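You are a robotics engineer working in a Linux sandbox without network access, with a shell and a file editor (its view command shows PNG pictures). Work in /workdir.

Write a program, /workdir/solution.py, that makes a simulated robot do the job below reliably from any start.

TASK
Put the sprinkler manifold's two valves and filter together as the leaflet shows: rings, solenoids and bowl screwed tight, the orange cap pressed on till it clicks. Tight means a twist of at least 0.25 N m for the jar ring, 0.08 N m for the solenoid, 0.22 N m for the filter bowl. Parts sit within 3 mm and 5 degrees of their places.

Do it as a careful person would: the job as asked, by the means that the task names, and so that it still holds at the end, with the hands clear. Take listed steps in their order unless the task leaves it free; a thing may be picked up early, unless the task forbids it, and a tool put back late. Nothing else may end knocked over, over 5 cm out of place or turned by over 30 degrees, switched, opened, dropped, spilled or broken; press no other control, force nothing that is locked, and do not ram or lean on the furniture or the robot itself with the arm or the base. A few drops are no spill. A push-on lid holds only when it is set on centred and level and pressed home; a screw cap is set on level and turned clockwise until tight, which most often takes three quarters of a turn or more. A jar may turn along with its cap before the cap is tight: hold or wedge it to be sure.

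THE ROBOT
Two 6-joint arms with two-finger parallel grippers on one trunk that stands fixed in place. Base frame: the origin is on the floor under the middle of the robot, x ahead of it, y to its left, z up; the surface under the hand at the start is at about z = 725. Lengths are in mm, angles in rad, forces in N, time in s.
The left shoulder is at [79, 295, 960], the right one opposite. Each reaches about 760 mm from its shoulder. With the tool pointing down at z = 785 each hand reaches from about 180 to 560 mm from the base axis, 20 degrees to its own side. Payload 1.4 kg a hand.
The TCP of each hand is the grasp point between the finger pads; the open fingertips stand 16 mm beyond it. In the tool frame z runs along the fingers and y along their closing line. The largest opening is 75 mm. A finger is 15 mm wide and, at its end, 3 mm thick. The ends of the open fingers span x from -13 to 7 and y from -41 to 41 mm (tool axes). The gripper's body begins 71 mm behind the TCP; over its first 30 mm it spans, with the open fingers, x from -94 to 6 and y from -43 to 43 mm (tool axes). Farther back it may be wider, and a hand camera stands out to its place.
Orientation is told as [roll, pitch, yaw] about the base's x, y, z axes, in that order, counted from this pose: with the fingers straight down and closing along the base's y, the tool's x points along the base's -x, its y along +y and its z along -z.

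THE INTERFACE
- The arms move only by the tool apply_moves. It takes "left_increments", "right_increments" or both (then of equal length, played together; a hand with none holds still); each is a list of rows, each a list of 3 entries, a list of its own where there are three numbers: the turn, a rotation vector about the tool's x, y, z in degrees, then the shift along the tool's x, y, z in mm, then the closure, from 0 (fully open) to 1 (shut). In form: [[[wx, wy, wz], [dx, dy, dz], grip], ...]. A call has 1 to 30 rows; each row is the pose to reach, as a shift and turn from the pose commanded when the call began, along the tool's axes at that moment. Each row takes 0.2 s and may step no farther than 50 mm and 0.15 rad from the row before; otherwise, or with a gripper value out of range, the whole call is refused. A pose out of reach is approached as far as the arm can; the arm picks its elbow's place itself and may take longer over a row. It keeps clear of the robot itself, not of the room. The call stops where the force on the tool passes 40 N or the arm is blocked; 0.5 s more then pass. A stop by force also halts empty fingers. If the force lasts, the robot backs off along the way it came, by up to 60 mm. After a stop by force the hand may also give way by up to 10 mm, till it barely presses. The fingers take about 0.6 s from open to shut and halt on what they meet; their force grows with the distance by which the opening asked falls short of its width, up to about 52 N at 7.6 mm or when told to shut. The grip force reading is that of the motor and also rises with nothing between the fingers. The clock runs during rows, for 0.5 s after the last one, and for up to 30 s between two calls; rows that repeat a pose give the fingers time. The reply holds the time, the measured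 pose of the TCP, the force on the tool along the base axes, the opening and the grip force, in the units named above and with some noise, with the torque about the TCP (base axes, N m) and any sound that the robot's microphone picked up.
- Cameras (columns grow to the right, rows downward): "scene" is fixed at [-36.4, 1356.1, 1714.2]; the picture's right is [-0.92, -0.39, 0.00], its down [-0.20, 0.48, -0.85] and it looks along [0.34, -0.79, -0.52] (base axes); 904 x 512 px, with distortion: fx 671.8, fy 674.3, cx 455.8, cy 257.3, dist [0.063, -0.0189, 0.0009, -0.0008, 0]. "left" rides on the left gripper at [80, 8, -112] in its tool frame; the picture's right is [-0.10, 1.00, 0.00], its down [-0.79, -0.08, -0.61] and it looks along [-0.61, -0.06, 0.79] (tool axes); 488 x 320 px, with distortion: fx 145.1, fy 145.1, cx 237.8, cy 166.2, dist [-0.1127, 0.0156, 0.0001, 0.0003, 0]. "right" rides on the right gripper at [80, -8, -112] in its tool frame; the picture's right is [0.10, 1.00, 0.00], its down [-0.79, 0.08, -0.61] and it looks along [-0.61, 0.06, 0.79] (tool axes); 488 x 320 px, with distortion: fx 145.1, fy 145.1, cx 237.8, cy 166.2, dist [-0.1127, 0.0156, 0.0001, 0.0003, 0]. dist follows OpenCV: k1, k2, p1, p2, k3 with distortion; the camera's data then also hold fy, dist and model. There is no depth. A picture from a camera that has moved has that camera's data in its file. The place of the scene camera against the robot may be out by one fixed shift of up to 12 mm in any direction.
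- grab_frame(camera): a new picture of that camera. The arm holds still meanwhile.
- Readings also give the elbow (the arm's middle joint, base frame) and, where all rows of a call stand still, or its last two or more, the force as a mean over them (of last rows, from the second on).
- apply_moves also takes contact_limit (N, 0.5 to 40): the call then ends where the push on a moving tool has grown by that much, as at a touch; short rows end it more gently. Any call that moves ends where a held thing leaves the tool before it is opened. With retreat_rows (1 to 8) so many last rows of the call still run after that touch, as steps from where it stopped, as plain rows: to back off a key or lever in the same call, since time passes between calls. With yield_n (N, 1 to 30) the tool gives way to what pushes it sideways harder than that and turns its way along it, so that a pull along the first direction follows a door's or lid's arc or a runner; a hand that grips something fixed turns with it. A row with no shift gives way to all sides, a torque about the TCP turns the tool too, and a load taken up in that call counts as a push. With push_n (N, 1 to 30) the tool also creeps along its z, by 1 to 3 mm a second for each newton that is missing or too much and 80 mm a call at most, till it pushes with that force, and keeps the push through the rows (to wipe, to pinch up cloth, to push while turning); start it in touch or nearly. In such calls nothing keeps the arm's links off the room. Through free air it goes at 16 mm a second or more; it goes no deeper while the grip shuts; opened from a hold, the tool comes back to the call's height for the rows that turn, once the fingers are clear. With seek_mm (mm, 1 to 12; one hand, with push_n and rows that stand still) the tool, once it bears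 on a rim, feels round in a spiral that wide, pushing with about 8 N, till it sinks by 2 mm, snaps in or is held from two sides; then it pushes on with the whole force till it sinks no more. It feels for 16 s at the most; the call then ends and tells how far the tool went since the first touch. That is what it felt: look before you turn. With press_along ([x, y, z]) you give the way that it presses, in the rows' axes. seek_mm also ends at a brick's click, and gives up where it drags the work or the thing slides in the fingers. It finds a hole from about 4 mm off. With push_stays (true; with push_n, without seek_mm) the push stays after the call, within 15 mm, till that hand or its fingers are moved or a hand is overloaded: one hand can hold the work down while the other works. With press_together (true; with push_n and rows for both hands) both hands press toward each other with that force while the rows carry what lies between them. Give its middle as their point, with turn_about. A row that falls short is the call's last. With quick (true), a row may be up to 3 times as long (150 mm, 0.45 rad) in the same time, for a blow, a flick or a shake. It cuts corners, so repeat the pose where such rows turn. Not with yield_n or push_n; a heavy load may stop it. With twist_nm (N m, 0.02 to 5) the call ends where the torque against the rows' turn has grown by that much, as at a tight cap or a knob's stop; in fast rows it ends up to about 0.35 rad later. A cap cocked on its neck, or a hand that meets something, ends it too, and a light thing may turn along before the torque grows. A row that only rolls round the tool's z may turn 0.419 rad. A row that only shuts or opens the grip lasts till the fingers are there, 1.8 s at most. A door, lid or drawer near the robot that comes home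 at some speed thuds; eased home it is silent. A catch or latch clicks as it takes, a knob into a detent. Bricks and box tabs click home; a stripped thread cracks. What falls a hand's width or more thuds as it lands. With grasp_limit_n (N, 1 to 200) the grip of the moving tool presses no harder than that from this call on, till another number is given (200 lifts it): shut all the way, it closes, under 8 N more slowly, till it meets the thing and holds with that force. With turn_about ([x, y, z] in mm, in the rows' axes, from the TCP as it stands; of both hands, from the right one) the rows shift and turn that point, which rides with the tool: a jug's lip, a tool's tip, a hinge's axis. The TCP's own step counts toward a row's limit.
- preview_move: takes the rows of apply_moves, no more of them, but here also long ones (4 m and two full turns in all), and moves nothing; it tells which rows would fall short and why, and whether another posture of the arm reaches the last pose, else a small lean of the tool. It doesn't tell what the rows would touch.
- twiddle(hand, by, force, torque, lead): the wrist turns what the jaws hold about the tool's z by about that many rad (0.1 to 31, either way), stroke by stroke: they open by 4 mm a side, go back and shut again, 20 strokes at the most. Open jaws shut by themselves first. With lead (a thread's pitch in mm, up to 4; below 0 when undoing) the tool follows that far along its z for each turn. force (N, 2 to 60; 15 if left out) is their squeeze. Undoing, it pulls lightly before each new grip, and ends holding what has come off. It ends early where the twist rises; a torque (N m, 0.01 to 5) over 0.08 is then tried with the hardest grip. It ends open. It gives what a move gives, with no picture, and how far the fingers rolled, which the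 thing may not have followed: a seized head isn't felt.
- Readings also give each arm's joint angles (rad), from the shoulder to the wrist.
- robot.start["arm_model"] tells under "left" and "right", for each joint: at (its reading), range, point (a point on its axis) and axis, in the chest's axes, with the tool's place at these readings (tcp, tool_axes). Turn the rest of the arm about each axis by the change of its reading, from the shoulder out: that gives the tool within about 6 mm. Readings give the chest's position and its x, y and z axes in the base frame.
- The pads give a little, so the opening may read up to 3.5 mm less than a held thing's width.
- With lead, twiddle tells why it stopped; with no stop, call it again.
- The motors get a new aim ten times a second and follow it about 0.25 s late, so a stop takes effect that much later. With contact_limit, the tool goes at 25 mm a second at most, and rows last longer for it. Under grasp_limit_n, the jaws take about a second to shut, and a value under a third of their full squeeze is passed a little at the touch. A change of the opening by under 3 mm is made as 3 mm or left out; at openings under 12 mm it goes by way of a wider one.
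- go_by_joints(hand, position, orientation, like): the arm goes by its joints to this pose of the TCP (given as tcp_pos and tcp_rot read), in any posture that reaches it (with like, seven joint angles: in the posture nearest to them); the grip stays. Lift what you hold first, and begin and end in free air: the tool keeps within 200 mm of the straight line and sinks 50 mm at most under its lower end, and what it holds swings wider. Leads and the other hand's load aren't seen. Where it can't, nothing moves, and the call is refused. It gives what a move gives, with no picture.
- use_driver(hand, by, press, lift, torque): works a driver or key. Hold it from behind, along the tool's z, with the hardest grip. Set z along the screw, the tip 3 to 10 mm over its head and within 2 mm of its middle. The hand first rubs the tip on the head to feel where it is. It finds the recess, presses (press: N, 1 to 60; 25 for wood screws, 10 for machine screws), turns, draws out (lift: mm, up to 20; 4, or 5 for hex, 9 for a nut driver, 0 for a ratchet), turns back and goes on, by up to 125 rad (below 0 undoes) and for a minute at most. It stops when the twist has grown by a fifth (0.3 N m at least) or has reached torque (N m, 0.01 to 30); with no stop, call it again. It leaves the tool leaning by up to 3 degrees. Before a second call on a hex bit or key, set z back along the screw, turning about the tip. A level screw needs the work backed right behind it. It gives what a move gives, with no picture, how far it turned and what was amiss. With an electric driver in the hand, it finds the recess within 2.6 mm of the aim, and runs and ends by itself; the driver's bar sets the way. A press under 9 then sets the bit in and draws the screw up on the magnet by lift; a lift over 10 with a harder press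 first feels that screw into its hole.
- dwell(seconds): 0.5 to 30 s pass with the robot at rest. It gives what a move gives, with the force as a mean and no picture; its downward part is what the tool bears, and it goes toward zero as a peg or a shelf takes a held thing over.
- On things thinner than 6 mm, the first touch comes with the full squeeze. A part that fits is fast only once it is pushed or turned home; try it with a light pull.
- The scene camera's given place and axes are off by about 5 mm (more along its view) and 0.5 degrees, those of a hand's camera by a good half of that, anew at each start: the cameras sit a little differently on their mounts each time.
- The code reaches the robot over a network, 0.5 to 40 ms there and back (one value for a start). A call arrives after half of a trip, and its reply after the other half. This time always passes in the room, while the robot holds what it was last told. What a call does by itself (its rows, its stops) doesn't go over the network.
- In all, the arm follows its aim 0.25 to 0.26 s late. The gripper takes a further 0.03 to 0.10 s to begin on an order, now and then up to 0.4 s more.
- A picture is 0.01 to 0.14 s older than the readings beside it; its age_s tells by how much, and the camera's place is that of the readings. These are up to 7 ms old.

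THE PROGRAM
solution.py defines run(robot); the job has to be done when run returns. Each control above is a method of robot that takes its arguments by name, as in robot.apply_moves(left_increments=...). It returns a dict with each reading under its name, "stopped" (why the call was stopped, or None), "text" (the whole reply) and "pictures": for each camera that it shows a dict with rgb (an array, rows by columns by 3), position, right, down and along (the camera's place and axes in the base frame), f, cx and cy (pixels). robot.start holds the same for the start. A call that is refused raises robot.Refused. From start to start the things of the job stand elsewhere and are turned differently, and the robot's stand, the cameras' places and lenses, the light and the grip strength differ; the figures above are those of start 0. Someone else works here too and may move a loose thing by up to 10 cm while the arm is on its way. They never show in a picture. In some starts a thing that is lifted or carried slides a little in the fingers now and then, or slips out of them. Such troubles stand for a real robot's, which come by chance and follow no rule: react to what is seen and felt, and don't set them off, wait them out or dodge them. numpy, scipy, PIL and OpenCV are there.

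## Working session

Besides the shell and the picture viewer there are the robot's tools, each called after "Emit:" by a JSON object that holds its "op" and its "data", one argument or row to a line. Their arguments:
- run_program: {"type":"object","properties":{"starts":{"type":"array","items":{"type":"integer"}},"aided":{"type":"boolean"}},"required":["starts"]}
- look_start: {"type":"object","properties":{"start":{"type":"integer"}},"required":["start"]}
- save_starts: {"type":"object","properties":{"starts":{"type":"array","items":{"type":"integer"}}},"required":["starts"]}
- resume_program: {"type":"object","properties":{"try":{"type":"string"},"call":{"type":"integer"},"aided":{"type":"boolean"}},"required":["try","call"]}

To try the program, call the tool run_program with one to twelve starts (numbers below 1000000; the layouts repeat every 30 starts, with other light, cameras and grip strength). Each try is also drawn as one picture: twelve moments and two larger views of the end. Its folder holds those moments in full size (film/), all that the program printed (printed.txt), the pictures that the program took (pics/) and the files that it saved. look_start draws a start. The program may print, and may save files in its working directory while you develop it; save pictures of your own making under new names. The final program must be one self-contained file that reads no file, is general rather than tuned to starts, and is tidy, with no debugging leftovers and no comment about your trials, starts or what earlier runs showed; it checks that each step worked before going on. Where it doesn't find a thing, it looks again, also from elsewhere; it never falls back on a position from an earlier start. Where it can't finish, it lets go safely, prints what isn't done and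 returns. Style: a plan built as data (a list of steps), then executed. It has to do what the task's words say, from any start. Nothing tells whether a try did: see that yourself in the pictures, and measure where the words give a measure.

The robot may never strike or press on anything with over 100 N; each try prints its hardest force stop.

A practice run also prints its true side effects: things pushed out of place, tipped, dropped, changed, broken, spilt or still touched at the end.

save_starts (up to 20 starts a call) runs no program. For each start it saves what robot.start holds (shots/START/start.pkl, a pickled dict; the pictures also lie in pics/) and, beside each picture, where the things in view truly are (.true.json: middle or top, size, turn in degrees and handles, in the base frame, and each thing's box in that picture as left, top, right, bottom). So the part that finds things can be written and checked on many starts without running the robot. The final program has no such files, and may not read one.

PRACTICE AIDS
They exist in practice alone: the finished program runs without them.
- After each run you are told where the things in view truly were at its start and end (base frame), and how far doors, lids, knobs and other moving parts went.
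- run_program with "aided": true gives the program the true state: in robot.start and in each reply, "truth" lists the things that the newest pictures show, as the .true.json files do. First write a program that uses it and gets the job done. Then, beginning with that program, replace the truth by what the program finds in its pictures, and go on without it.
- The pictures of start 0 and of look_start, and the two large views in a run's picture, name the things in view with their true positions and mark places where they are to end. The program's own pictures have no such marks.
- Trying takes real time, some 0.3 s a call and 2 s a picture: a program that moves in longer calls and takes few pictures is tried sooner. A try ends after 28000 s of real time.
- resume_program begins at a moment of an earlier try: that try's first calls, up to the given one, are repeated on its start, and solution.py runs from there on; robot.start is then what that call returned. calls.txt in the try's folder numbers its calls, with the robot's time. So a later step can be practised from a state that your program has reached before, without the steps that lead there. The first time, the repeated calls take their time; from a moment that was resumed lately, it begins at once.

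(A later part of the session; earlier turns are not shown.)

```bash
cd /workdir; ls; wc -l src/*; cat src/j_fitting.py
```

```text
dev
pics
runs
shots
solution.py
src
start0
tmp
   126 src/a_geometry.py
   146 src/b_shapes.py
   138 src/c_model.py
   162 src/d_vision.py
   324 src/e_arm.py
   317 src/f_bench.py
   308 src/g_finding.py
   289 src/h_plan.py
   198 src/i_skills.py
   430 src/j_fitting.py
   222 src/k_job.py
  2660 total
# ---------------------------------------------------------------- fitting

@dataclass(frozen=True)
class Narrow:
    """Where a part has to find its way: its lip goes over a post or into a bore."""
    rim: float              # the height of the post's or bore's rim above the board
    radius: float
    slant: float = 0        # the lip comes down with its near edge low over a post, its far edge into a bore
    lip: float = 0          # the height of the lip on the part
    hidden: bool = False    # it is a hole out of sight, in the bottom of a wider bore
    tight: float = 0        # so much of the way's end takes a firm push


@dataclass(frozen=True)
class Step:
    """Heights are those of the part's foot above the board."""
    kind: Kind
    port: str
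    narrow: Narrow
    rest: float             # where it comes to rest
    guides: tuple = ()      # the kinds of parts that it is aimed at, if not the port itself
    fasten: object = None   # how it is then screwed or pressed on
    home: float = None      # and where that leaves it
    torque: float = None    # N m
    pitch: float = None
    lean: float = 8 * DEG   # at most, as it rests
    play: float = 3.5       # and how far it may then be from its place

    def pose(self, bench, height):
        return bench.manifold @ shift(*PORTS[self.port], height)

    def top(self, bench):
        """The height of whatever stands on the port."""
        return max([self.narrow.rim] + [self.misfit(bench, part.pose)[2] + part.kind.length
                                        for part in bench.parts if part.port == self.port])

    def plan_leg(self, bench, part):
        rim, slant = self.narrow.rim, self.narrow.slant
        if self.kind.soft:
            return plan_leg(bench, part, self.pose(bench, rim + 3), slants=(slant / 2, slant))
        return plan_leg(bench, part, self.pose(bench, self.rest), sweep=3 if self.torque else 0,
                        slants=(0, slant)[:1 + bool(slant)], rise=self.top(bench) + 11 - self.rest)

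    def misfit(self, bench, pose):
        """How far a part is off the port's axis, how it leans and how high it is."""
        local = inverse(self.pose(bench, 0)) @ pose
        middle = carry(local, self.kind.shape.middle) - self.kind.shape.middle
        return norm(middle[:2]), angle_between(local[:3, 2], Z), middle[2]

    def is_placed(self, bench, part):
        offset, lean, height = self.misfit(bench, part.pose)
        return offset < self.play and lean < self.lean and height < self.rest + self.play

    def is_caught(self, height):
        """Whether a part so far down is in its thread or its tight fit, where a pull would lift the manifold."""
        return height < self.rest + (self.narrow.tight or -2.5)

    def is_done(self, bench, part):
        """A part that has been felt to be home is given the benefit of the pictures' doubt."""
        _, lean, height = self.misfit(bench, part.pose)
        upright = lean < (3.5 + 1.5 * part.corrections if self.narrow.tight else 5) * DEG
        down = self.fasten and height < self.home + 2 + part.tight + min(part.corrections, 1.5)
        return self.is_placed(bench, part) and (not self.fasten or upright and down and (part.tight or not self.torque))


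def sight(bench, step, arms, doubtful=False):
    """Measure the held part against its guides in the same pictures, so the cameras' errors cancel."""
    views = [bench.look(arm) for arm in arms]
    parts = [p for p in bench.parts if p.port == step.port and p.kind in step.guides]
    guides = [p.body for p in parts] or placed(bench.manifold, [MOUTHS[step.port]])
    others = [body for body in bench.all_but(*parts) if parts or norm(body[1][:3, 3] - guides[0][1][:3, 3]) > 1]
    others.append((arms[0].part.body[0], arms[0].pose @ arms[0].hold))
    centre = step.pose(bench, step.narrow.rim)[:3, 3]
    for view in views:
        doubt = spread(1e-4, (.9, .9, .2), along(unit(centre - view.eye))[:3, :3])
        motion = fit_bodies([view], guides, others, centre, doubt, (3,), above=centre[2] - 40)[0]
        note("guide", untwist(motion, centre)[3:])  #dbg
        view.pose, view.hands = inverse(motion) @ view.pose, placed(inverse(motion), view.hands)
    check_hold(bench, arms[0], views, doubtful or step.kind.soft)


class Insertion:
    """Sets a held part in its place as one does by hand: it comes down slanting and a little
    short, slides on till its low edge meets the wall, and straightens as it sinks."""

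    def __init__(self, bench, step, arm, near):
        self.bench, self.step, self.arm, self.arms, self.near = bench, step, arm, [arm], near
        self.narrow, self.bias, self.station = step.narrow, np.zeros(6), None
        if step.kind.soft:
            self.forward = unit(near[:3, 1] * [1, 1, 0]) * -np.sign(arm.hold[1, 3])
        else:
            self.forward = unit(np.cross(near[:3, 1], Z))
            self.forward *= np.sign(self.forward @ (near[:3, 3] - self.arm.shoulder[:3, 3]))
        self.across = np.cross(Z, self.forward)
        self.seat = step.rest + self.narrow.lip - self.narrow.rim
        self.above = step.top(bench) + 11 + self.narrow.lip - self.narrow.rim

    @property
    def point(self):
        return self.step.pose(self.bench, self.narrow.rim)[:3, 3]

    def tool(self, up, ahead=0., aside=0., slant=0., roll=0.):
        """The tool's pose with the lip's middle so far from the rim's."""
        level = self.step.pose(self.bench, self.narrow.rim - self.narrow.lip)
        lean = twist(np.r_[roll * self.forward - slant * self.across, np.zeros(3)], self.point + up * Z)
        tool = lean @ moved(tool_for(level, self.arm.hold, self.near), up * Z)
        return moved(tool, ahead * self.forward + aside * self.across)

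    def play(self, *stations):
        """Run on through stations (the arguments of tool), in small steps from each to the next."""
        stations = np.array([np.r_[station, np.zeros(5)][:5] for station in (self.station, *stations)])
        rows = [row for a, b in zip(stations, stations[1:])
                for row in np.linspace(a, b, int(norm((a - b) * [1, 1, 1, 50, 50]) / 2) + 2)[1:]]
        self.station = stations[-1]
        if not self.arm.through([twist(self.bias, self.point) @ self.tool(*row) for row in rows]):
            raise Trouble("the hand was stopped")

    def steer(self):
        """Make up for what the part has lagged sideways."""
        miss = carry((self.tool(*self.station) - self.arm.pose) @ self.arm.hold, self.narrow.lip * Z)[:2]
        if norm(miss) > 1:
            self.bias = self.bias + np.r_[0, 0, 0, np.clip(.6 * miss, -1.5, 1.5), 0]

    def home_in(self, station, across, height, tries=4):
        self.station = station
        self.bias = home_in(self.arm, self.tool(*station), self.point, 5 * Z, across, height, self.bias, tries)

    @property
    def lip(self):
        return carry(self.arm.pose @ self.arm.hold, self.narrow.lip * Z)

    @property
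    def depth(self):
        """How far the lip is below the rim."""
        return self.point[2] - self.lip[2]

    def reachable(self, slant):
        """As much of a slant as the arm can reach."""
        slants = slant * np.linspace(1, 0, 5)
        angles = self.arm.angles_for(np.array([(self.tool(-2, 3, 0, s), self.tool(self.above, 0, 0, s)) for s in slants]))
        return slants[np.minimum(slack(angles).min(1), .04).argmax()]

    def approach(self):
        """Bring the part over whatever stands on the port, and the other hand's camera beside it."""
        bench, step, slant = self.bench, self.step, self.reachable(max(self.narrow.slant, 0))
        bench.travel(self.arm, self.tool(self.above, slant=slant))
        self.arms += watch(bench, self.arm, step.pose(bench, step.top(bench))[:3, 3])
        sight(bench, step, self.arms)
        self.home_in((self.above - 4, 0, 0, slant), 1.2, 2, 3)

    def lower(self, goal, slant=0.):
        """Go down to a height, never far ahead of the part; where it catches, look and rock it."""
        for size in (1, 2, 0):
            before = -np.inf
            while before + 2 < self.depth < -goal - 1.5:
                before = self.depth
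                self.play((max(goal - 2, -before - 9), 0, 0, slant))
                self.steer()
                state(self.bench, self.arm, self.step, "sink")  #dbg
            if self.depth > -goal - 1.5 or not size:
                return self.depth > -goal - 2
            sight(self.bench, self.step, self.arms, size > 1)
            low, rock = max(goal - 2.5, -self.depth - 6), 2.5 * DEG * size
            self.play(*[(low, (1 + size) * np.cos(a), (1 + size) * np.sin(a), self.reachable(-rock * np.cos(a)), -rock * np.sin(a))
                        for a in np.arange(7) * 72 * DEG], (low, 0, 0, slant))
            state(self.bench, self.arm, self.step, "rocked")  #dbg

    def hover(self, ahead, aside, slant, doubtful=False):
        """Come to just above the rim, and aim."""
        up = 4 + self.narrow.radius * abs(slant)
        if self.depth < -up - 35 and not self.lower(up + 5, slant):
            raise Blocked(f"something is in the way of the {self.step.kind.name}")
        self.home_in((up + 1, ahead, aside, slant), 9, 9, 1)
        sight(self.bench, self.step, self.arms, doubtful)
        self.home_in((up, ahead, aside, slant), .5, 1.2)
        state(self.bench, self.arm, self.step, "entry")  #dbg

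    def enter(self):
        """Get the lip past the rim; where it catches, circle a little."""
        _, ahead, aside, slant = self.station
        self.play(*[(-1.2, ahead, aside, slant), (-1.7, 2, aside, slant), (-3.2, 1)] * bool(slant), (-4.5,))
        self.steer()
        state(self.bench, self.arm, self.step, "enter")  #dbg
        if self.depth < 2.2:
            self.play(*[(-3.5, 3 * np.cos(a) - 1.5 * bool(slant), 3 * np.sin(a)) for a in np.arange(8) * 72 * DEG], (-4.5,))
            state(self.bench, self.arm, self.step, "circled")  #dbg
        return self.depth > min(2, -self.seat - 1)

    def sink(self):
        """Go on down to the seat, and push a tight fit home."""
        loose = self.seat + self.narrow.tight
        if not self.lower(loose):
            return False
        self.play((loose - 1,))
        if self.narrow.tight:
            press(self.arm, self.point, (3, 6, 9, 12, 16, 20), 3 - self.seat - self.depth)
            state(self.bench, self.arm, self.step, "pushed")  #dbg
        return not self.narrow.tight or self.depth > -loose - 1

    def insert(self):
        for number, (slanted, aside) in enumerate([(1, 0), (1, 0), (0, 0), (1, 1), (1, -1)]):
            slant = self.reachable(self.narrow.slant * slanted)
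            short = np.clip(self.narrow.radius / 4, 1.2, 3) if slant else .4
            self.hover(-short, aside, slant, number > 0)
            if self.enter() and self.sink():
                return
            self.arm.straight(moved(self.arm.aim, (max(self.depth, 0) + 10) * Z), 5)
        raise Blocked(f"the {self.step.kind.name} does not go in")

    def touch(self, up, place):
        """Set the lip down on a bottom of about this height with a light push; tell where it has got to."""
        self.play((up + 6, *self.station[1:3]), (up + 6, *place))
        self.home_in((up + 2.5, *place), .7, 9, 2)
        angles = self.arm.angles_for(twist(self.bias, self.point) @ self.tool(up - 2, *place))
        if not self.arm.follow([angles, angles + self.arm.give(angles, self.point, -5 * Z)], 2):
            raise Trouble("the hand was stopped")
        state(self.bench, self.arm, self.step, f"touch {place}")  #dbg
        return np.array([self.forward, self.across, Z]) @ (self.lip - self.point)

    def feel(self):
        """Find a hidden hole by touch: first feel how deep the bottom is beside it, then try
        the likeliest place that is left, again and again, till the part sinks deeper than that."""
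        self.hover(0, 0, 0)
        places = np.stack(grid(np.arange(-5, 5.1, .5), np.arange(-3, 3.1, .5)), 1)
        touches = [self.touch(0, (0, 3.2))]
        for _ in range(14):
            bottom = np.clip(max(touch[2] for touch in touches), -3, 2.5)
            odds = np.exp(-norm((places - (-.5, 0)) / (3, 1.8)) ** 2)
            for *place, up in touches:
                near = .9 * np.exp(-(norm(places - place) / 1.4) ** 4)
                odds *= near + .02 if up < bottom - 2.5 else 1 - near
            touches.append(self.touch(bottom, places[odds.argmax()]))
            if touches[-1][2] < min(bottom, 1) - 2.5:
                return
        raise Blocked(f"the {self.step.kind.name} does not go in")

    def dab(self):
        """A close-fitting cap is held level and set down lightly, at place after place along a spiral,
        till it sinks. Rubbing it over the rim would tip the manifold."""
        for number in range(36):
            if not number % 12:
                self.hover(0, 0, 0)
            place = .55 * np.sqrt(number) * np.array([np.cos(2.4 * number), np.sin(2.4 * number)])
            if self.touch(0, place)[2] < -5.5:
                return
        raise Blocked(f"the {self.step.kind.name} does not go on")

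    def hook(self):
        """A ring that is held by its wall is hooked over the post, drawn against it and levelled."""
        slant = self.reachable(self.narrow.slant)
        self.hover(-2, 0, slant)
        self.play((2, -2, 0, slant), (2, 2, 0, slant))
        for _ in range(2):
            sight(self.bench, self.step, self.arms)
            miss = (self.arm.pose @ self.arm.hold)[:3, 3] - self.point
            ahead, aside = miss @ self.forward, miss @ self.across
            state(self.bench, self.arm, self.step, "hooked")  #dbg
            if ahead > -.9 and abs(aside) < .6:
                break
            self.play(self.station + (0, .9 * max(-ahead - .3, 0), -.9 * aside, 0, 0))
        self.play((-2, *self.station[1:3], min(slant, 4 * DEG)))
        state(self.bench, self.arm, self.step, "levelled")  #dbg


def press(arm, point, forces, travel=np.inf):
    """Push straight down on a point, harder and harder, till there is a snap or the hand has gone
    so far. The command runs ahead by what the joints give, so the hand keeps its place and its angle."""
    aim, start, bias = arm.aim, arm.pose, np.zeros(6)
    for force in forces:
        angles = arm.angles_for(twist(bias, point) @ aim)
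        arm.follow([angles + arm.give(angles, point, -force * Z)], 3)
        drift = untwist(arm.pose @ inverse(start), point)
        note("press", force, drift[3:], sounds(arm))  #dbg
        if "snap" in arm.reply["text"] or -drift[5] > travel or arm.reply["stopped"]:
            break
        bias = bias - drift * [.5, .5, .5, .75, .75, 0]
    arm.follow([arm.angles_for(aim)], 6)


def snap_on(bench, step, part):
    """Press on the middle of a cap with the shut fingers' lower corner."""
    point, choices, obstacles = carry(part.pose, part.kind.length * Z), [], bench.obstacles()
    for arm in bench.arms:
        offset = point - arm.shoulder[:3, 3]
        swing, tilt = grid(np.arange(-45, 46, 15) * DEG, np.arange(15, 71, 5) * DEG)
        tools = tool_pose(point, np.arctan2(offset[1], offset[0]) + swing, tilt) @ shift(*-CORNERS[0])
        angles = arm.angles_for(moved(tools, 8 * Z))
        costs = reach_cost(angles) + 2 * tilt + abs(swing) + 10 / np.clip(bench.room(arm, angles, obstacles, 0), .1, 7)
        costs = np.where(slack(angles) > .15, costs, np.inf)
        choices.append((costs.min(), arm, tools[costs.argmin()]))
    cost, arm, tool = min(choices, key=lambda choice: choice[0])
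    if cost > 10:
        raise Trouble(f"no way to press on the {part.kind.name}")
    come_near(bench, arm, tool, 0)
    bench.look(arm)
    bias = home_in(arm, moved(tool, 4 * Z), point, 5 * Z, 1, 1.2)
    arm.straight(twist(bias, point) @ moved(tool, -1.5 * Z), 3)
    press(arm, point, range(5, 36, 5))
    withdraw(bench, arm)


def push_down(bench, step, part):
    """Push a ring down its post with the open fingertips, one on its high side and one on its low."""
    rim, width = step.pose(bench, step.narrow.rim)[:3, 3], 2 * step.narrow.radius + 4.5
    stance = Stance(bench, Grips(pinches(part.kind)), step.pose(bench, step.narrow.rim - 2.4), bench.obstacles(part))
    stance.costs += 3 * abs(stance.rolled[:, :3, 0] @ unit(part.axis * [1, 1, 0]))
    _, leg = stance.best(1)
    if leg is None:
        raise Trouble(f"no way to press on the {part.kind.name}")
    above = max(part.middle[2] + part.kind.length / 2 + width / 2 * norm(part.axis[:2]) - rim[2], 0)
    arm, rotation, point = leg.arm, frame(leg.take[:3, :3]), rim + above * Z
    tool = moved(rotation, point - min(carry(rotation, CORNERS[:2]), key=lambda corner: corner[2]))
    come_near(bench, arm, moved(tool, 3 * Z), width)
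    error = arm["opening"] - width
    if abs(error) > .7:
        arm.set_opening(width + 8)
        arm.set_opening(width - error)
    bench.look(arm)
    bias = home_in(arm, moved(tool, 8 * Z), rim, 5 * Z, 9, 9, tries=1)
    bench.look(arm)
    bias = home_in(arm, moved(tool, 3 * Z), rim, 5 * Z, .5, 1.2, bias)
    arm.straight(twist(bias, rim) @ moved(tool, -2 * Z), 2)
    press(arm, point, (1, 2, 3, 4, 5.5, 7, 9, 11, 14, 17, 20, 24, 28), above + 14)
    arm.straight(moved(tool, 4 * Z), 6)
    withdraw(bench, arm)


def straighten(bench, step, part):
    """Hold a part that leans in a tight bore near its top, push it home and set it upright."""
    stance = Stance(bench, Grips.of(part.kind), part.pose, bench.obstacles(part))
    stance.costs += (part.kind.length - stance.grips.tools[:, 2, 3:]) / 15
    _, leg = stance.best(0)
    part.corrections += 1
    if leg is None:
        raise Trouble(f"no way to set the {part.kind.name} straight")
    arm, hold = leg.arm, grasp(bench, part, leg)
    press(arm, step.pose(bench, step.narrow.rim)[:3, 3], (3, 6, 9, 12), 5)
    tool = tool_for(step.pose(bench, step.misfit(bench, arm.pose @ hold)[2] - 1), hold, arm.pose)
    home_in(arm, tool, tool[:3, 3], np.zeros(3), .6, 9)
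    part.pose = arm.pose @ hold
    note("straightened", np.array(step.misfit(bench, part.pose)) * [1, 57.3, 1])  #dbg
    loosen_grip(arm)
    withdraw(bench, arm)


def best_stroke(bench, part, pose):
    """The grip and the angle for the strokes that screw a part down to a pose."""
    stance, choices = Stance(bench, Grips.of(part.kind), pose, bench.obstacles(part)), []
    for costs, arm in zip(stance.costs, bench.arms):
        # A camera close behind a neighbour sees too little.
        eyes = (stance.rolled @ stance.grips.tools[:, None] @ arm.mount)[..., :3, 3]
        costs += (50 - gaps(bench.fixture(part), eyes, 0, 50)) / 5
    for sweep in (13, 11, 9, 7, 5, 3):
        cost, leg = stance.best(sweep)
        choices.append((cost + 25 / sweep, leg, sweep * 10 * DEG))
    _, leg, span = min(choices, key=lambda choice: choice[0])
    if leg is None:
        raise Trouble(f"no way to turn the {part.kind.name}")
    return leg, span


def arc(tool, centre, start, end, step=.14):
    """Poses of the tool on its way clockwise round an upright axis."""
    angles = np.linspace(start, end, int(abs(end - start) / step) + 2)[1:]
    return twist(np.outer(-angles, np.eye(6)[2]), centre) @ tool


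def gauge(bench, step, arm, part):
    """Look at a part on its thread: how high it is, and how far the last stroke has dragged the work."""
    height, expected = step.misfit(bench, part.pose)[2], inverse(arm.pose) @ part.pose
    bench.loosen(1)
    view, part.pose = bench.look(arm), step.pose(bench, height)
    dragged = (part.pose - arm.pose @ expected)[:3, 3] * (1 - Z)
    if not view.trusted or norm(dragged) > 7:
        raise Trouble(f"the {part.kind.name} is not seen where it was let go of")
    refit(bench, part, [view], spread(1 * DEG, (.8, .8, 1.5)))
    found(bench, part, None, [view], "screw")  #dbg
    offset, _, height = step.misfit(bench, part.pose)
    if offset > 3.5:
        raise Trouble(f"the {part.kind.name} is off its thread")
    part.pose = step.pose(bench, height)
    return height, dragged


def stroke(arm, part, leg, tools, torque):
    """Grip, turn and let go; tell how far the hand turned and whether the twist stopped it."""
    arm.squeeze(part.kind.squeeze)
    if abs(arm["opening"] - 2 * leg.radius + 1.5) > 4:
        raise Trouble(f"the fingers missed the {part.kind.name}")
    start = arm.pose
    free = arm.through(tools, twist_nm=torque)
    stalled, turned = "torque" in (arm.reply["stopped"] or ""), -rotvec((arm.pose @ inverse(start))[:3, :3])[2]
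    note("turn", turned / DEG, arm["opening"], arm["gripper_force"], "STALL" * stalled, [s for s in sounds(arm) if "torque" not in s])  #dbg
    if free:
        arm.through([arm.pose])
    arm.set_opening(open_width(leg.radius))
    return turned, stalled


def screw(bench, step, part):
    """Turn a part clockwise, stroke by stroke, till it is down and the twist stops the hand at once.
    The strokes begin so as to make up for the arm's lag, and end so as not to drag the board along."""
    leg, span = best_stroke(bench, part, step.pose(bench, step.home))
    arm, grip = leg.arm, inverse(leg.target) @ leg.take
    part.pose = step.pose(bench, step.misfit(bench, part.pose)[2])
    note("stroke", arm.hand, span / DEG, angle_between(leg.take[:3, 2], -Z) / DEG)  #dbg
    come_near(bench, arm, part.pose @ grip, open_width(leg.radius))
    bench.look(arm)
    arm.straight(part.pose @ grip, 7)
    torque, stalls, idle, lag, lead = 1.1 * step.torque, 0, 0., np.zeros(3), np.zeros(3)
    for number in range(int(2 * np.pi * ((step.rest - step.home) / step.pitch + 5) / span)):
        height, dragged = gauge(bench, step, arm, part)
        idle += span * (height < step.home + 1.5)
        if height < step.home + 3:
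            # Fingers that slip on a part that is down have turned it harder than was asked.
            part.tight = stalls >= 2 or idle > 2 * np.pi * (2.5 / step.pitch + 2)
        elif stalls >= 2:
            torque, stalls = 1.5 * torque, 0
        if part.tight or torque > 3 * step.torque:
            break
        tool, centre = part.pose @ grip, part.pose[:3, 3]
        if number:
            lag, lead = (lag + arm.lag(centre) * (1 - Z)) / 2, np.clip(lead - .7 * dragged, -5, 5)
        note("drag", dragged[:2], "lag", lag[:2], "lead", lead[:2], "h", height)  #dbg
        tools = arc(moved(tool, -1.5 * Z), centre, 0, span, .14 if height > step.home + 1.6 else .08)
        turned, stalled = stroke(arm, part, leg, moved(tools, np.linspace(lag, lead, len(tools) + 1)[1:]), torque)
        stalls = stalls + 1 if stalled and turned < 15 * DEG else 0
        part.pose = step.pose(bench, max(height - step.pitch * turned / (2 * np.pi), step.home - 1))
        arm.through(moved(np.array([*arc(part.pose @ grip, centre, turned, 0), part.pose @ grip]), lag))
    withdraw(bench, arm)
```

```bash
cd /workdir; cat src/k_job.py; cat dev/e37.py; cat dev/job.py; cat dev/t102.py; cat dev/t103.py
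```

```text
# ---------------------------------------------------------------- the job

def valve_steps(port):
    return [Step(DIAPHRAGM, port, Narrow(50, 21, -4 * DEG, 8), 35.3),
            Step(SPRING, port, Narrow(61.3, 5, 10 * DEG), 55, (DIAPHRAGM,)),
            Step(BONNET, port, Narrow(50, 21, -4 * DEG), 46.3),
            Step(RING, port, Narrow(74.6, 16.5, 5 * DEG, 15), 48, (BONNET,), screw, 39.5, .25, 3),
            Step(PLUNGER, port, Narrow(81.5, 4, hidden=True), 77.2, (BONNET,)),
            Step(SOLENOID, port, Narrow(107.2, 4), 88.3, (BONNET, PLUNGER), screw, 83.5, .08, 1.5)]


PLAN = [step for pair in zip(valve_steps("middle valve"), valve_steps("right valve")) for step in pair] + [
    Step(GASKET, "filter", Narrow(50, 20, 12 * DEG), 49, (), push_down, 36.8, lean=16 * DEG),
    Step(SCREEN, "filter", Narrow(50, 13, -5 * DEG, tight=3.5), 42, (), straighten, 42, lean=10 * DEG, play=5.5),
    Step(BOWL, "filter", Narrow(50, 20, 2.5 * DEG), 48.7, (), screw, 39.5, .22, 3),
    Step(CAP, "filter", Narrow(130.5, 7.5), 127, (BOWL,), snap_on, 119.5)]


def examine(bench, step, part):
    """Measure a part in its pictures; tell whether it is there."""
    finder = Finder(bench, part.kind, [Evidence(view, bench, (part,)) for view in part.views], (part,))
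    finds = finder.around(part.pose)
    near = part.kind is step.kind and step.misfit(bench, part.pose)[0] < 30
    for height in np.arange(step.home or step.rest, step.rest + 4, 3) if near else ():
        find = finder.judge(step.pose(bench, height), spread(2.5 * DEG, (.8, .8, 1.5)))
        if find.quality > -.2:
            # In its place a part shows little of its colours, so its outline has to speak for it.
            find.quality = max(find.quality, find.share - (.25 if part.seated else .38))
        finds.append(find)
    best = max(finds, key=lambda find: find.worth)
    found(bench, part, best, part.views, "examine", finds, step)  #dbg
    if part.handled and not near:
        best = replace(best, quality=best.quality + .1, share=best.share + .04)
    if best.likely:
        part.pose = best.pose
    return best.likely


def locate(bench, step):
    """The part for a step, seen from close by. If it isn't where it was, it is sought near there
    and then all over the bench."""
    refuted, surveys = [], 0
    while len(refuted) < 12:
        loose = [part for part in bench.parts if part.kind is step.kind and not part.port]
        if bench.missing(step.kind) and surveys < (1 if loose else 4):
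            search_bench(bench, refuted if surveys % 2 else ())
            bench.goodwill = min(bench.goodwill + .04 * bool(bench.missing(step.kind)), .12)
            surveys += 1
            continue
        if not loose:
            break
        part = min(loose, key=lambda part: min(step.misfit(bench, part.pose)[0], 35))
        if part.views and examine(bench, step, part) and step.is_placed(bench, part):
            return part
        part.views = bench.look_closely(part.middle)
        if examine(bench, step, part):
            return part
        bench.parts.remove(part)
        refuted.append(part)
        bench.goodwill = min(bench.goodwill + .04, .12)
        if len(refuted) % 3:
            take_stock(bench, part.views, [step.kind], refuted)
    raise Missing(f"the {step.kind.name} is not to be found")


def put_in(bench, step, leg):
    """Set the held part in its place and let go of it; it keeps pictures of the result."""
    arm, part, insertion = leg.arm, leg.arm.part, Insertion(bench, step, leg.arm, leg.put)
    insertion.approach()
    if part.kind.soft:
        insertion.hook()
    elif step.narrow.hidden:
        insertion.feel()
    elif step.fasten is snap_on:
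        insertion.dab()
    else:
        insertion.insert()
    if step.fasten is screw:
        for watcher in insertion.arms[1:]:
            bench.park(watcher)
        arm.through(arc(arm.aim, insertion.point, 0, 30 * DEG))
    elif step.fasten is snap_on:
        press(arm, insertion.point, range(4, 25, 4))
    let_go(arm)
    part.seated = True
    bench.loosen(.4)
    withdraw(bench, arm)
    part.views = [bench.look(each) for each in (insertion.arms[:1] if step.fasten is screw else insertion.arms)]


def bring(bench, step, part):
    """Carry a part to its place, or as far toward it as one grip allows."""
    leg = step.plan_leg(bench, part)
    if leg is None:
        return dislodge(bench, step, part)
    origin = part.pose
    take(bench, part, leg)
    try:
        put_in(bench, step, leg) if leg.last else set_down(bench, leg)
    except Trouble as trouble:
        note("put back", trouble)  #dbg
        leg.arm.mishaps.append(leg.arm.readings)
        if leg.arm.part:
            put_back(bench, leg, origin)
        raise trouble


def dislodge(bench, step, part):
    """Do something about a part that cannot be taken as it lies."""
    if part.kind.soft and norm(part.middle - carry(bench.board, GASKET_STAND)) < 15:
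        return unseat(bench, part)
    if part.kind.soft and step.misfit(bench, part.pose)[0] < 8:
        return push_down(bench, step, part)
    bench.parts.sort(key=lambda other: other is part)
    choices = [(part, Grips(end_grips(part.kind)))] if part.kind.length < 35 else []
    for thing, grips in chain(choices, ((other, Grips.of(other.kind)) for other in in_the_way(bench, part))):
        if thing is not part:
            thing.views = bench.look_closely(thing.middle)
        leg = (thing is part or examine(bench, step, thing)) and plan_aside(bench, thing, grips)
        if leg:
            take(bench, thing, leg)
            return set_down(bench, leg)
    raise Missed(f"no way to take the {part.kind.name}")


def free_hands(bench):
    """Put down what is still held, open the fingers and draw the hands back from whatever they are at."""
    for arm in bench.arms:
        with suppress(Exception):
            if arm.part:
                pose = arm.pose @ arm.hold
                floor = bench.on_top(carry(pose, part_balls(arm.part.kind)[:, :3]))[:, 2].max()
                arm.straight(moved(arm.aim, (lowered(arm.part.kind, pose, floor) - pose)[:3, 3]), 8, contact_limit=12)
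        with suppress(Exception):
            if arm.part:
                let_go(arm)
            elif arm.closure > 1 - (arm["opening"] - 2) / FULL_OPENING:
                arm.set_opening(open_width(arm["opening"] / 2 + 1))
            if bench.room(arm, arm.readings[None], bench.obstacles())[0] < 8 or arm.reply["stopped"]:
                withdraw(bench, arm)


def carry_out(bench, step):
    """Look at the part and make the next move with it, again and again, till the step is seen to be done."""
    idle, misses, lowest, last, bench.goodwill = 0, 0, np.inf, None, 0.
    for number in range(20):
        part = None
        try:
            part = locate(bench, step)
            height = step.misfit(bench, part.pose)[2]
            note("STEP", part.kind.name, step.port, np.array(step.misfit(bench, part.pose)) * [1, 57.3, 1], idle)  #dbg
            if step.is_done(bench, part):
                part.pose, part.port, part.views = step.pose(bench, step.home or step.rest), step.port, []
                for arm in bench.arms:
                    arm.mishaps = arm.mishaps if not number else []
                return
            idle, lowest = (idle + 1, lowest) if height > lowest - 1 else (0, height)
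            if step.fasten and step.is_placed(bench, part) and (idle < 2 or step.is_caught(height)):
                part.views = []
                step.fasten(bench, step, part)
            else:
                idle, lowest = 0, np.inf
                bring(bench, step, part)
        except Missing:
            raise
        except Exception as trouble:
            print(f"{step.kind.name}, {step.port}: {trouble}")
            troubled(bench, step, trouble)  #dbg
            last = trouble
            recover(bench, trouble, part)
            if isinstance(trouble, Blocked):
                raise
            misses += isinstance(trouble, Missed) and step.misfit(bench, part.pose)[0] > 30
            if misses > 2:
                # It may have been something else that was taken for the part.
                misses = 0
                bench.parts.remove(part)
    raise Trouble(last or f"the {step.kind.name} does not stay in its place")


def recover(bench, trouble, part):
    """After a mishap, anything may have been moved."""
    bench.loosen(1.5)
    if isinstance(trouble, Slipped) and part:
        part.pose = frame(EYE, bench.on_top(part.middle[None])[0])
    for each in bench.parts:
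        each.views = []
    for arm in bench.arms:
        arm.mishaps.append(arm.readings)
    free_hands(bench)


def reopen(bench, step):
    """Where a part does not go in, the step before it at that port is checked again."""
    earlier = [other for other in PLAN[:PLAN.index(step)] if other.port == step.port][-1:]
    for part in bench.parts:
        if earlier and part.port == step.port and part.kind is earlier[0].kind:
            part.port, part.corrections = None, 0
    return earlier


def run(robot):
    bench, steps, setbacks = Bench(robot), list(PLAN), 0
    try:
        search_bench(bench)
        while steps:
            try:
                carry_out(bench, steps[0])
                steps.pop(0)
            except Blocked:
                setbacks += 1
                if setbacks > 12:
                    raise
                steps[:0] = reopen(bench, steps[0])
    except Exception as trouble:
        print(f"Given up: {trouble}. Not done:", "; ".join(f"{step.kind.name} ({step.port})" for step in steps))
    free_hands(bench)
    for arm in bench.arms:
        with suppress(Exception):
            bench.park(arm)
    if not steps:
        print("The valves and the filter are put together.")
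from job import *
import glob
def ramp(R,b,arm,part,name,back=40,more=24):
    D=S.DEG;say=S.note;aim=arm.aim;centre=part.pose[:3,3];start=arm.pose;w=arm['opening']
    def yaw():
        T=[t for t in R.truth if t['name']==name and 'centre' in t];t=min(T,key=lambda t:S.norm(t['centre'][:2]-centre[:2])) if T else None
        return t['yaw'] if t else np.nan
    def go(a):
        t=S.arc(aim,centre,0,a*D,9)[-1];arm.through([t,t,t,t]);p=arm.reading[:3,3];c=p+(centre-arm.pose[:3,3])
        M=np.array(arm['moment'])+np.cross(p-c,arm['wrist_force'])/1000
        return -S.rotvec((arm.pose@S.inverse(start))[:3,:3])[2]/D,M[2],yaw(),' '.join(sounds(arm))
    A=list(range(3,back+more+1,3));base={a:go(a) for a in A};B=list(range(back-3,-1,-3));go(back+3);go(back)
    base_b={a:go(a) for a in B};go(back);y0=yaw();arm.squeeze(part.kind.squeeze);say('RAMP',name,'as left',y0,'gripped',yaw())
    for a in B: r=go(a);say('back',a,'hand %.1f M %.2f base %.2f net %.2f'%(r[0],r[1],base_b[a][1],r[1]-base_b[a][1]),'past',(y0-r[2]+180)%360-180,r[3])
    for a in A: r=go(a);say('fwd',a,'hand %.1f M %.2f base %.2f net %.2f'%(r[0],r[1],base[a][1],r[1]-base[a][1]),'past',(y0-r[2]+180)%360-180,r[3])
    arm.through([arm.pose]);arm.set_opening(w);go(0)
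def run(robot):
    R=begin(robot);f=sorted(glob.glob('/workdir/runs/035_start100/cases/*screw.pkl'))[-1]
    c=undump(f,R);R.n=c['n'];R.g=c['g'];hooks(R);b=c['b'];part=c['part']
    arm=min(b.arms,key=lambda a:S.norm(a.pose[:3,3]-part.middle))
    try: ramp(R,b,arm,part,'filter bowl',48,30)
    except Exception: S.note('CRASH',traceback.format_exc())
    finally: R.views=[];end(R,b)
from harness import *
import re
def sounds(arm): return [l for l in arm.reply['text'].splitlines() if not l.startswith(('left','right','chest','time_s','taken'))]
def hooks(R):
    R.step=0;R.g=R.__dict__.get('g');os.makedirs('cases',exist_ok=True)
    def truth(b,part):
        if R.g is None:
            for l in R.log:
                for t in l.get('truth') or []:
                    if t['name']=='gasket' and 'centre' in t and R.g is None: R.g=t['centre']
        if R.g is None or not R.truth: return None
        W=b.board@S.inverse(S.shift(R.g[0]+8,R.g[1]+212,737))
        T=[dict(t,at=S.carry(W,t['centre']),W=W) for t in R.truth if KIND.get(t['name']) is part.kind and 'centre' in t]
        return min(T,key=lambda t:S.norm(t['at']-part.middle)) if T else None
    def found(b,part,find,views,what,others=(),step=None):
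        p=S.Part(part.kind,find.pose) if find else part;t=truth(b,p);m=S.carry(S.inverse(b.board),p.middle)
        s=f"{what} {p.kind.name} ({m[0]:.0f},{m[1]:.0f},{m[2]:.1f}) t{np.degrees(S.angle_between(p.axis,S.Z)):.0f}"
        if find: s+=f" q{find.quality:.2f} sh{find.share:.2f} e{find.ease:.2f}"
        if what=='reach': s+=f" rival{max([o.worth for o in others if o.likely],default=0)/max(find.worth,1e-3):.1f} d{S.norm(p.middle-part.middle):.1f}"
        if t: e=p.middle-t['at'];s+=f" TRUE t{t['tilt']} err({e[0]:.1f},{e[1]:.1f},{e[2]:.1f})"
        R.note(s)
        if what in('examine','reach','screw'): dump(dict(b=b,part=part,views=views,truth=t,step=R.step,n=R.n,g=R.g,best=p.pose),f'cases/{R.n:04d}_{what}.pkl')
    def state(b,arm,step,what):
        M=S.inverse(step.pose(b,0))@arm.pose@arm.hold
        R.note(what,np.r_[M[:3,3],np.degrees(M[:2,2])],'lag',arm.aim[:3,3]-arm.pose[:3,3],*sounds(arm))
    def mark(b,part,views):
        t=truth(b,part)
        if t: R.note('held err',part.middle-t['at'],'tilt',round(np.degrees(S.angle_between(part.axis,S.Z))),t['tilt'])
        dump(dict(b=b,part=part,views=views,truth=t,step=R.step,n=R.n,g=R.g,best=part.pose),f'cases/{R.n:04d}_hold.pkl')
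    def troubled(b,step,e):
        R.note('TROUBLE',step.kind.name,repr(e),'<'.join(f.name for f in traceback.extract_tb(e.__traceback__)[:0:-1]))
    S.found,S.state,S.mark,S.sounds,S.troubled=found,state,mark,sounds,troubled
    inner=getattr(S,'inner',S.carry_out);S.inner=inner
    def carry_out(b,step):
        R.b=b;R.step=S.PLAN.index(step);R.note('BEGIN',R.step,step.kind.name,step.port,'t',round(R.log[-1].get('time_s',0)) if R.log else 0);dump(dict(b=b,step=R.step,n=R.n,g=R.g),f'cases/{R.n:04d}_begin.pkl');inner(b,step)
    S.carry_out=carry_out
def whole(robot):
    R=begin(robot);hooks(R)
    try: S.run(R)
    except Exception: R.note('CRASH',traceback.format_exc())
    finally: R.views=[];end(R,R.__dict__.get('b'))
def resume(robot,f,last=16,plan=None):
    R=begin(robot);c=undump(f,R);R.n=c['n'];R.g=c['g'];hooks(R);b=c['b']
    try:
        for step in plan or S.PLAN[c['step']:last]: S.carry_out(b,step)
    except Exception: R.note('CRASH',traceback.format_exc())
    finally: R.views=[];end(R,b)
from harness import *
import sys,glob
for d in sorted(glob.glob('../runs/035_*')+glob.glob('../runs/033_*')+glob.glob('../runs/030_*')):
    e=undump(d+'/end.pkl');L=e['log']
    H=[(l['n'],x[7:]) for l in L for x in l['text'].splitlines() if x.startswith('heard')]
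    z=[(t['name'][-4:],t['centre'][2],t.get('tilt')) for l in L if l.get('truth') for t in l['truth'] if t['name'] in('flush cap','filter bowl') and 'centre' in t][-2:]
    print(d[8:],L[-1]['n'],H[-5:],z)
from harness import *
import sys,glob,re
for d in sys.argv[1:]:
    e=undump('../runs/'+d+'/end.pkl');L=e['log'];print('==',d);rows=[]
    def snap(i,step):
        while 0<=i<len(L) and not L[i].get('truth'): i+=step
        return L[i]['truth'] if 0<=i<len(L) else []
    for i,l in enumerate(L):
        if 'twist_nm' in l['args']:
            h='left' if 'left_increments' in l['args'] else 'right';p=np.array(l[h+'_tcp_pos']);tq=l['args']['twist_nm']
            name='solenoid' if tq<.2 else 'jar ring' if abs(tq/.275-round(tq/.275*4)/4)<.01 else 'filter bowl'
            def get(T):
                T=[t for t in T if t['name']==name and 'centre' in t];return min(T,key=lambda t:S.norm(t['centre']-p)) if T else None
            a,b=get(snap(i-1,-1)),get(snap(i+1,1))
            if a and b: rows.append((name,round(p[1]/40),l['n'],f"{(a['yaw']-b['yaw']+60)%360-60:.0f}@{b['centre'][2]:.0f}"+('S%.2f'%l[h+'_moment'][2] if l['stopped'] else '')))
    import itertools
    for k,g in itertools.groupby(rows,key=lambda r:(r[0],r[1])):
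        g=list(g);print(k[0],g[-1][2],len(g),' '.join(r[3] for r in g[-5:]))
```

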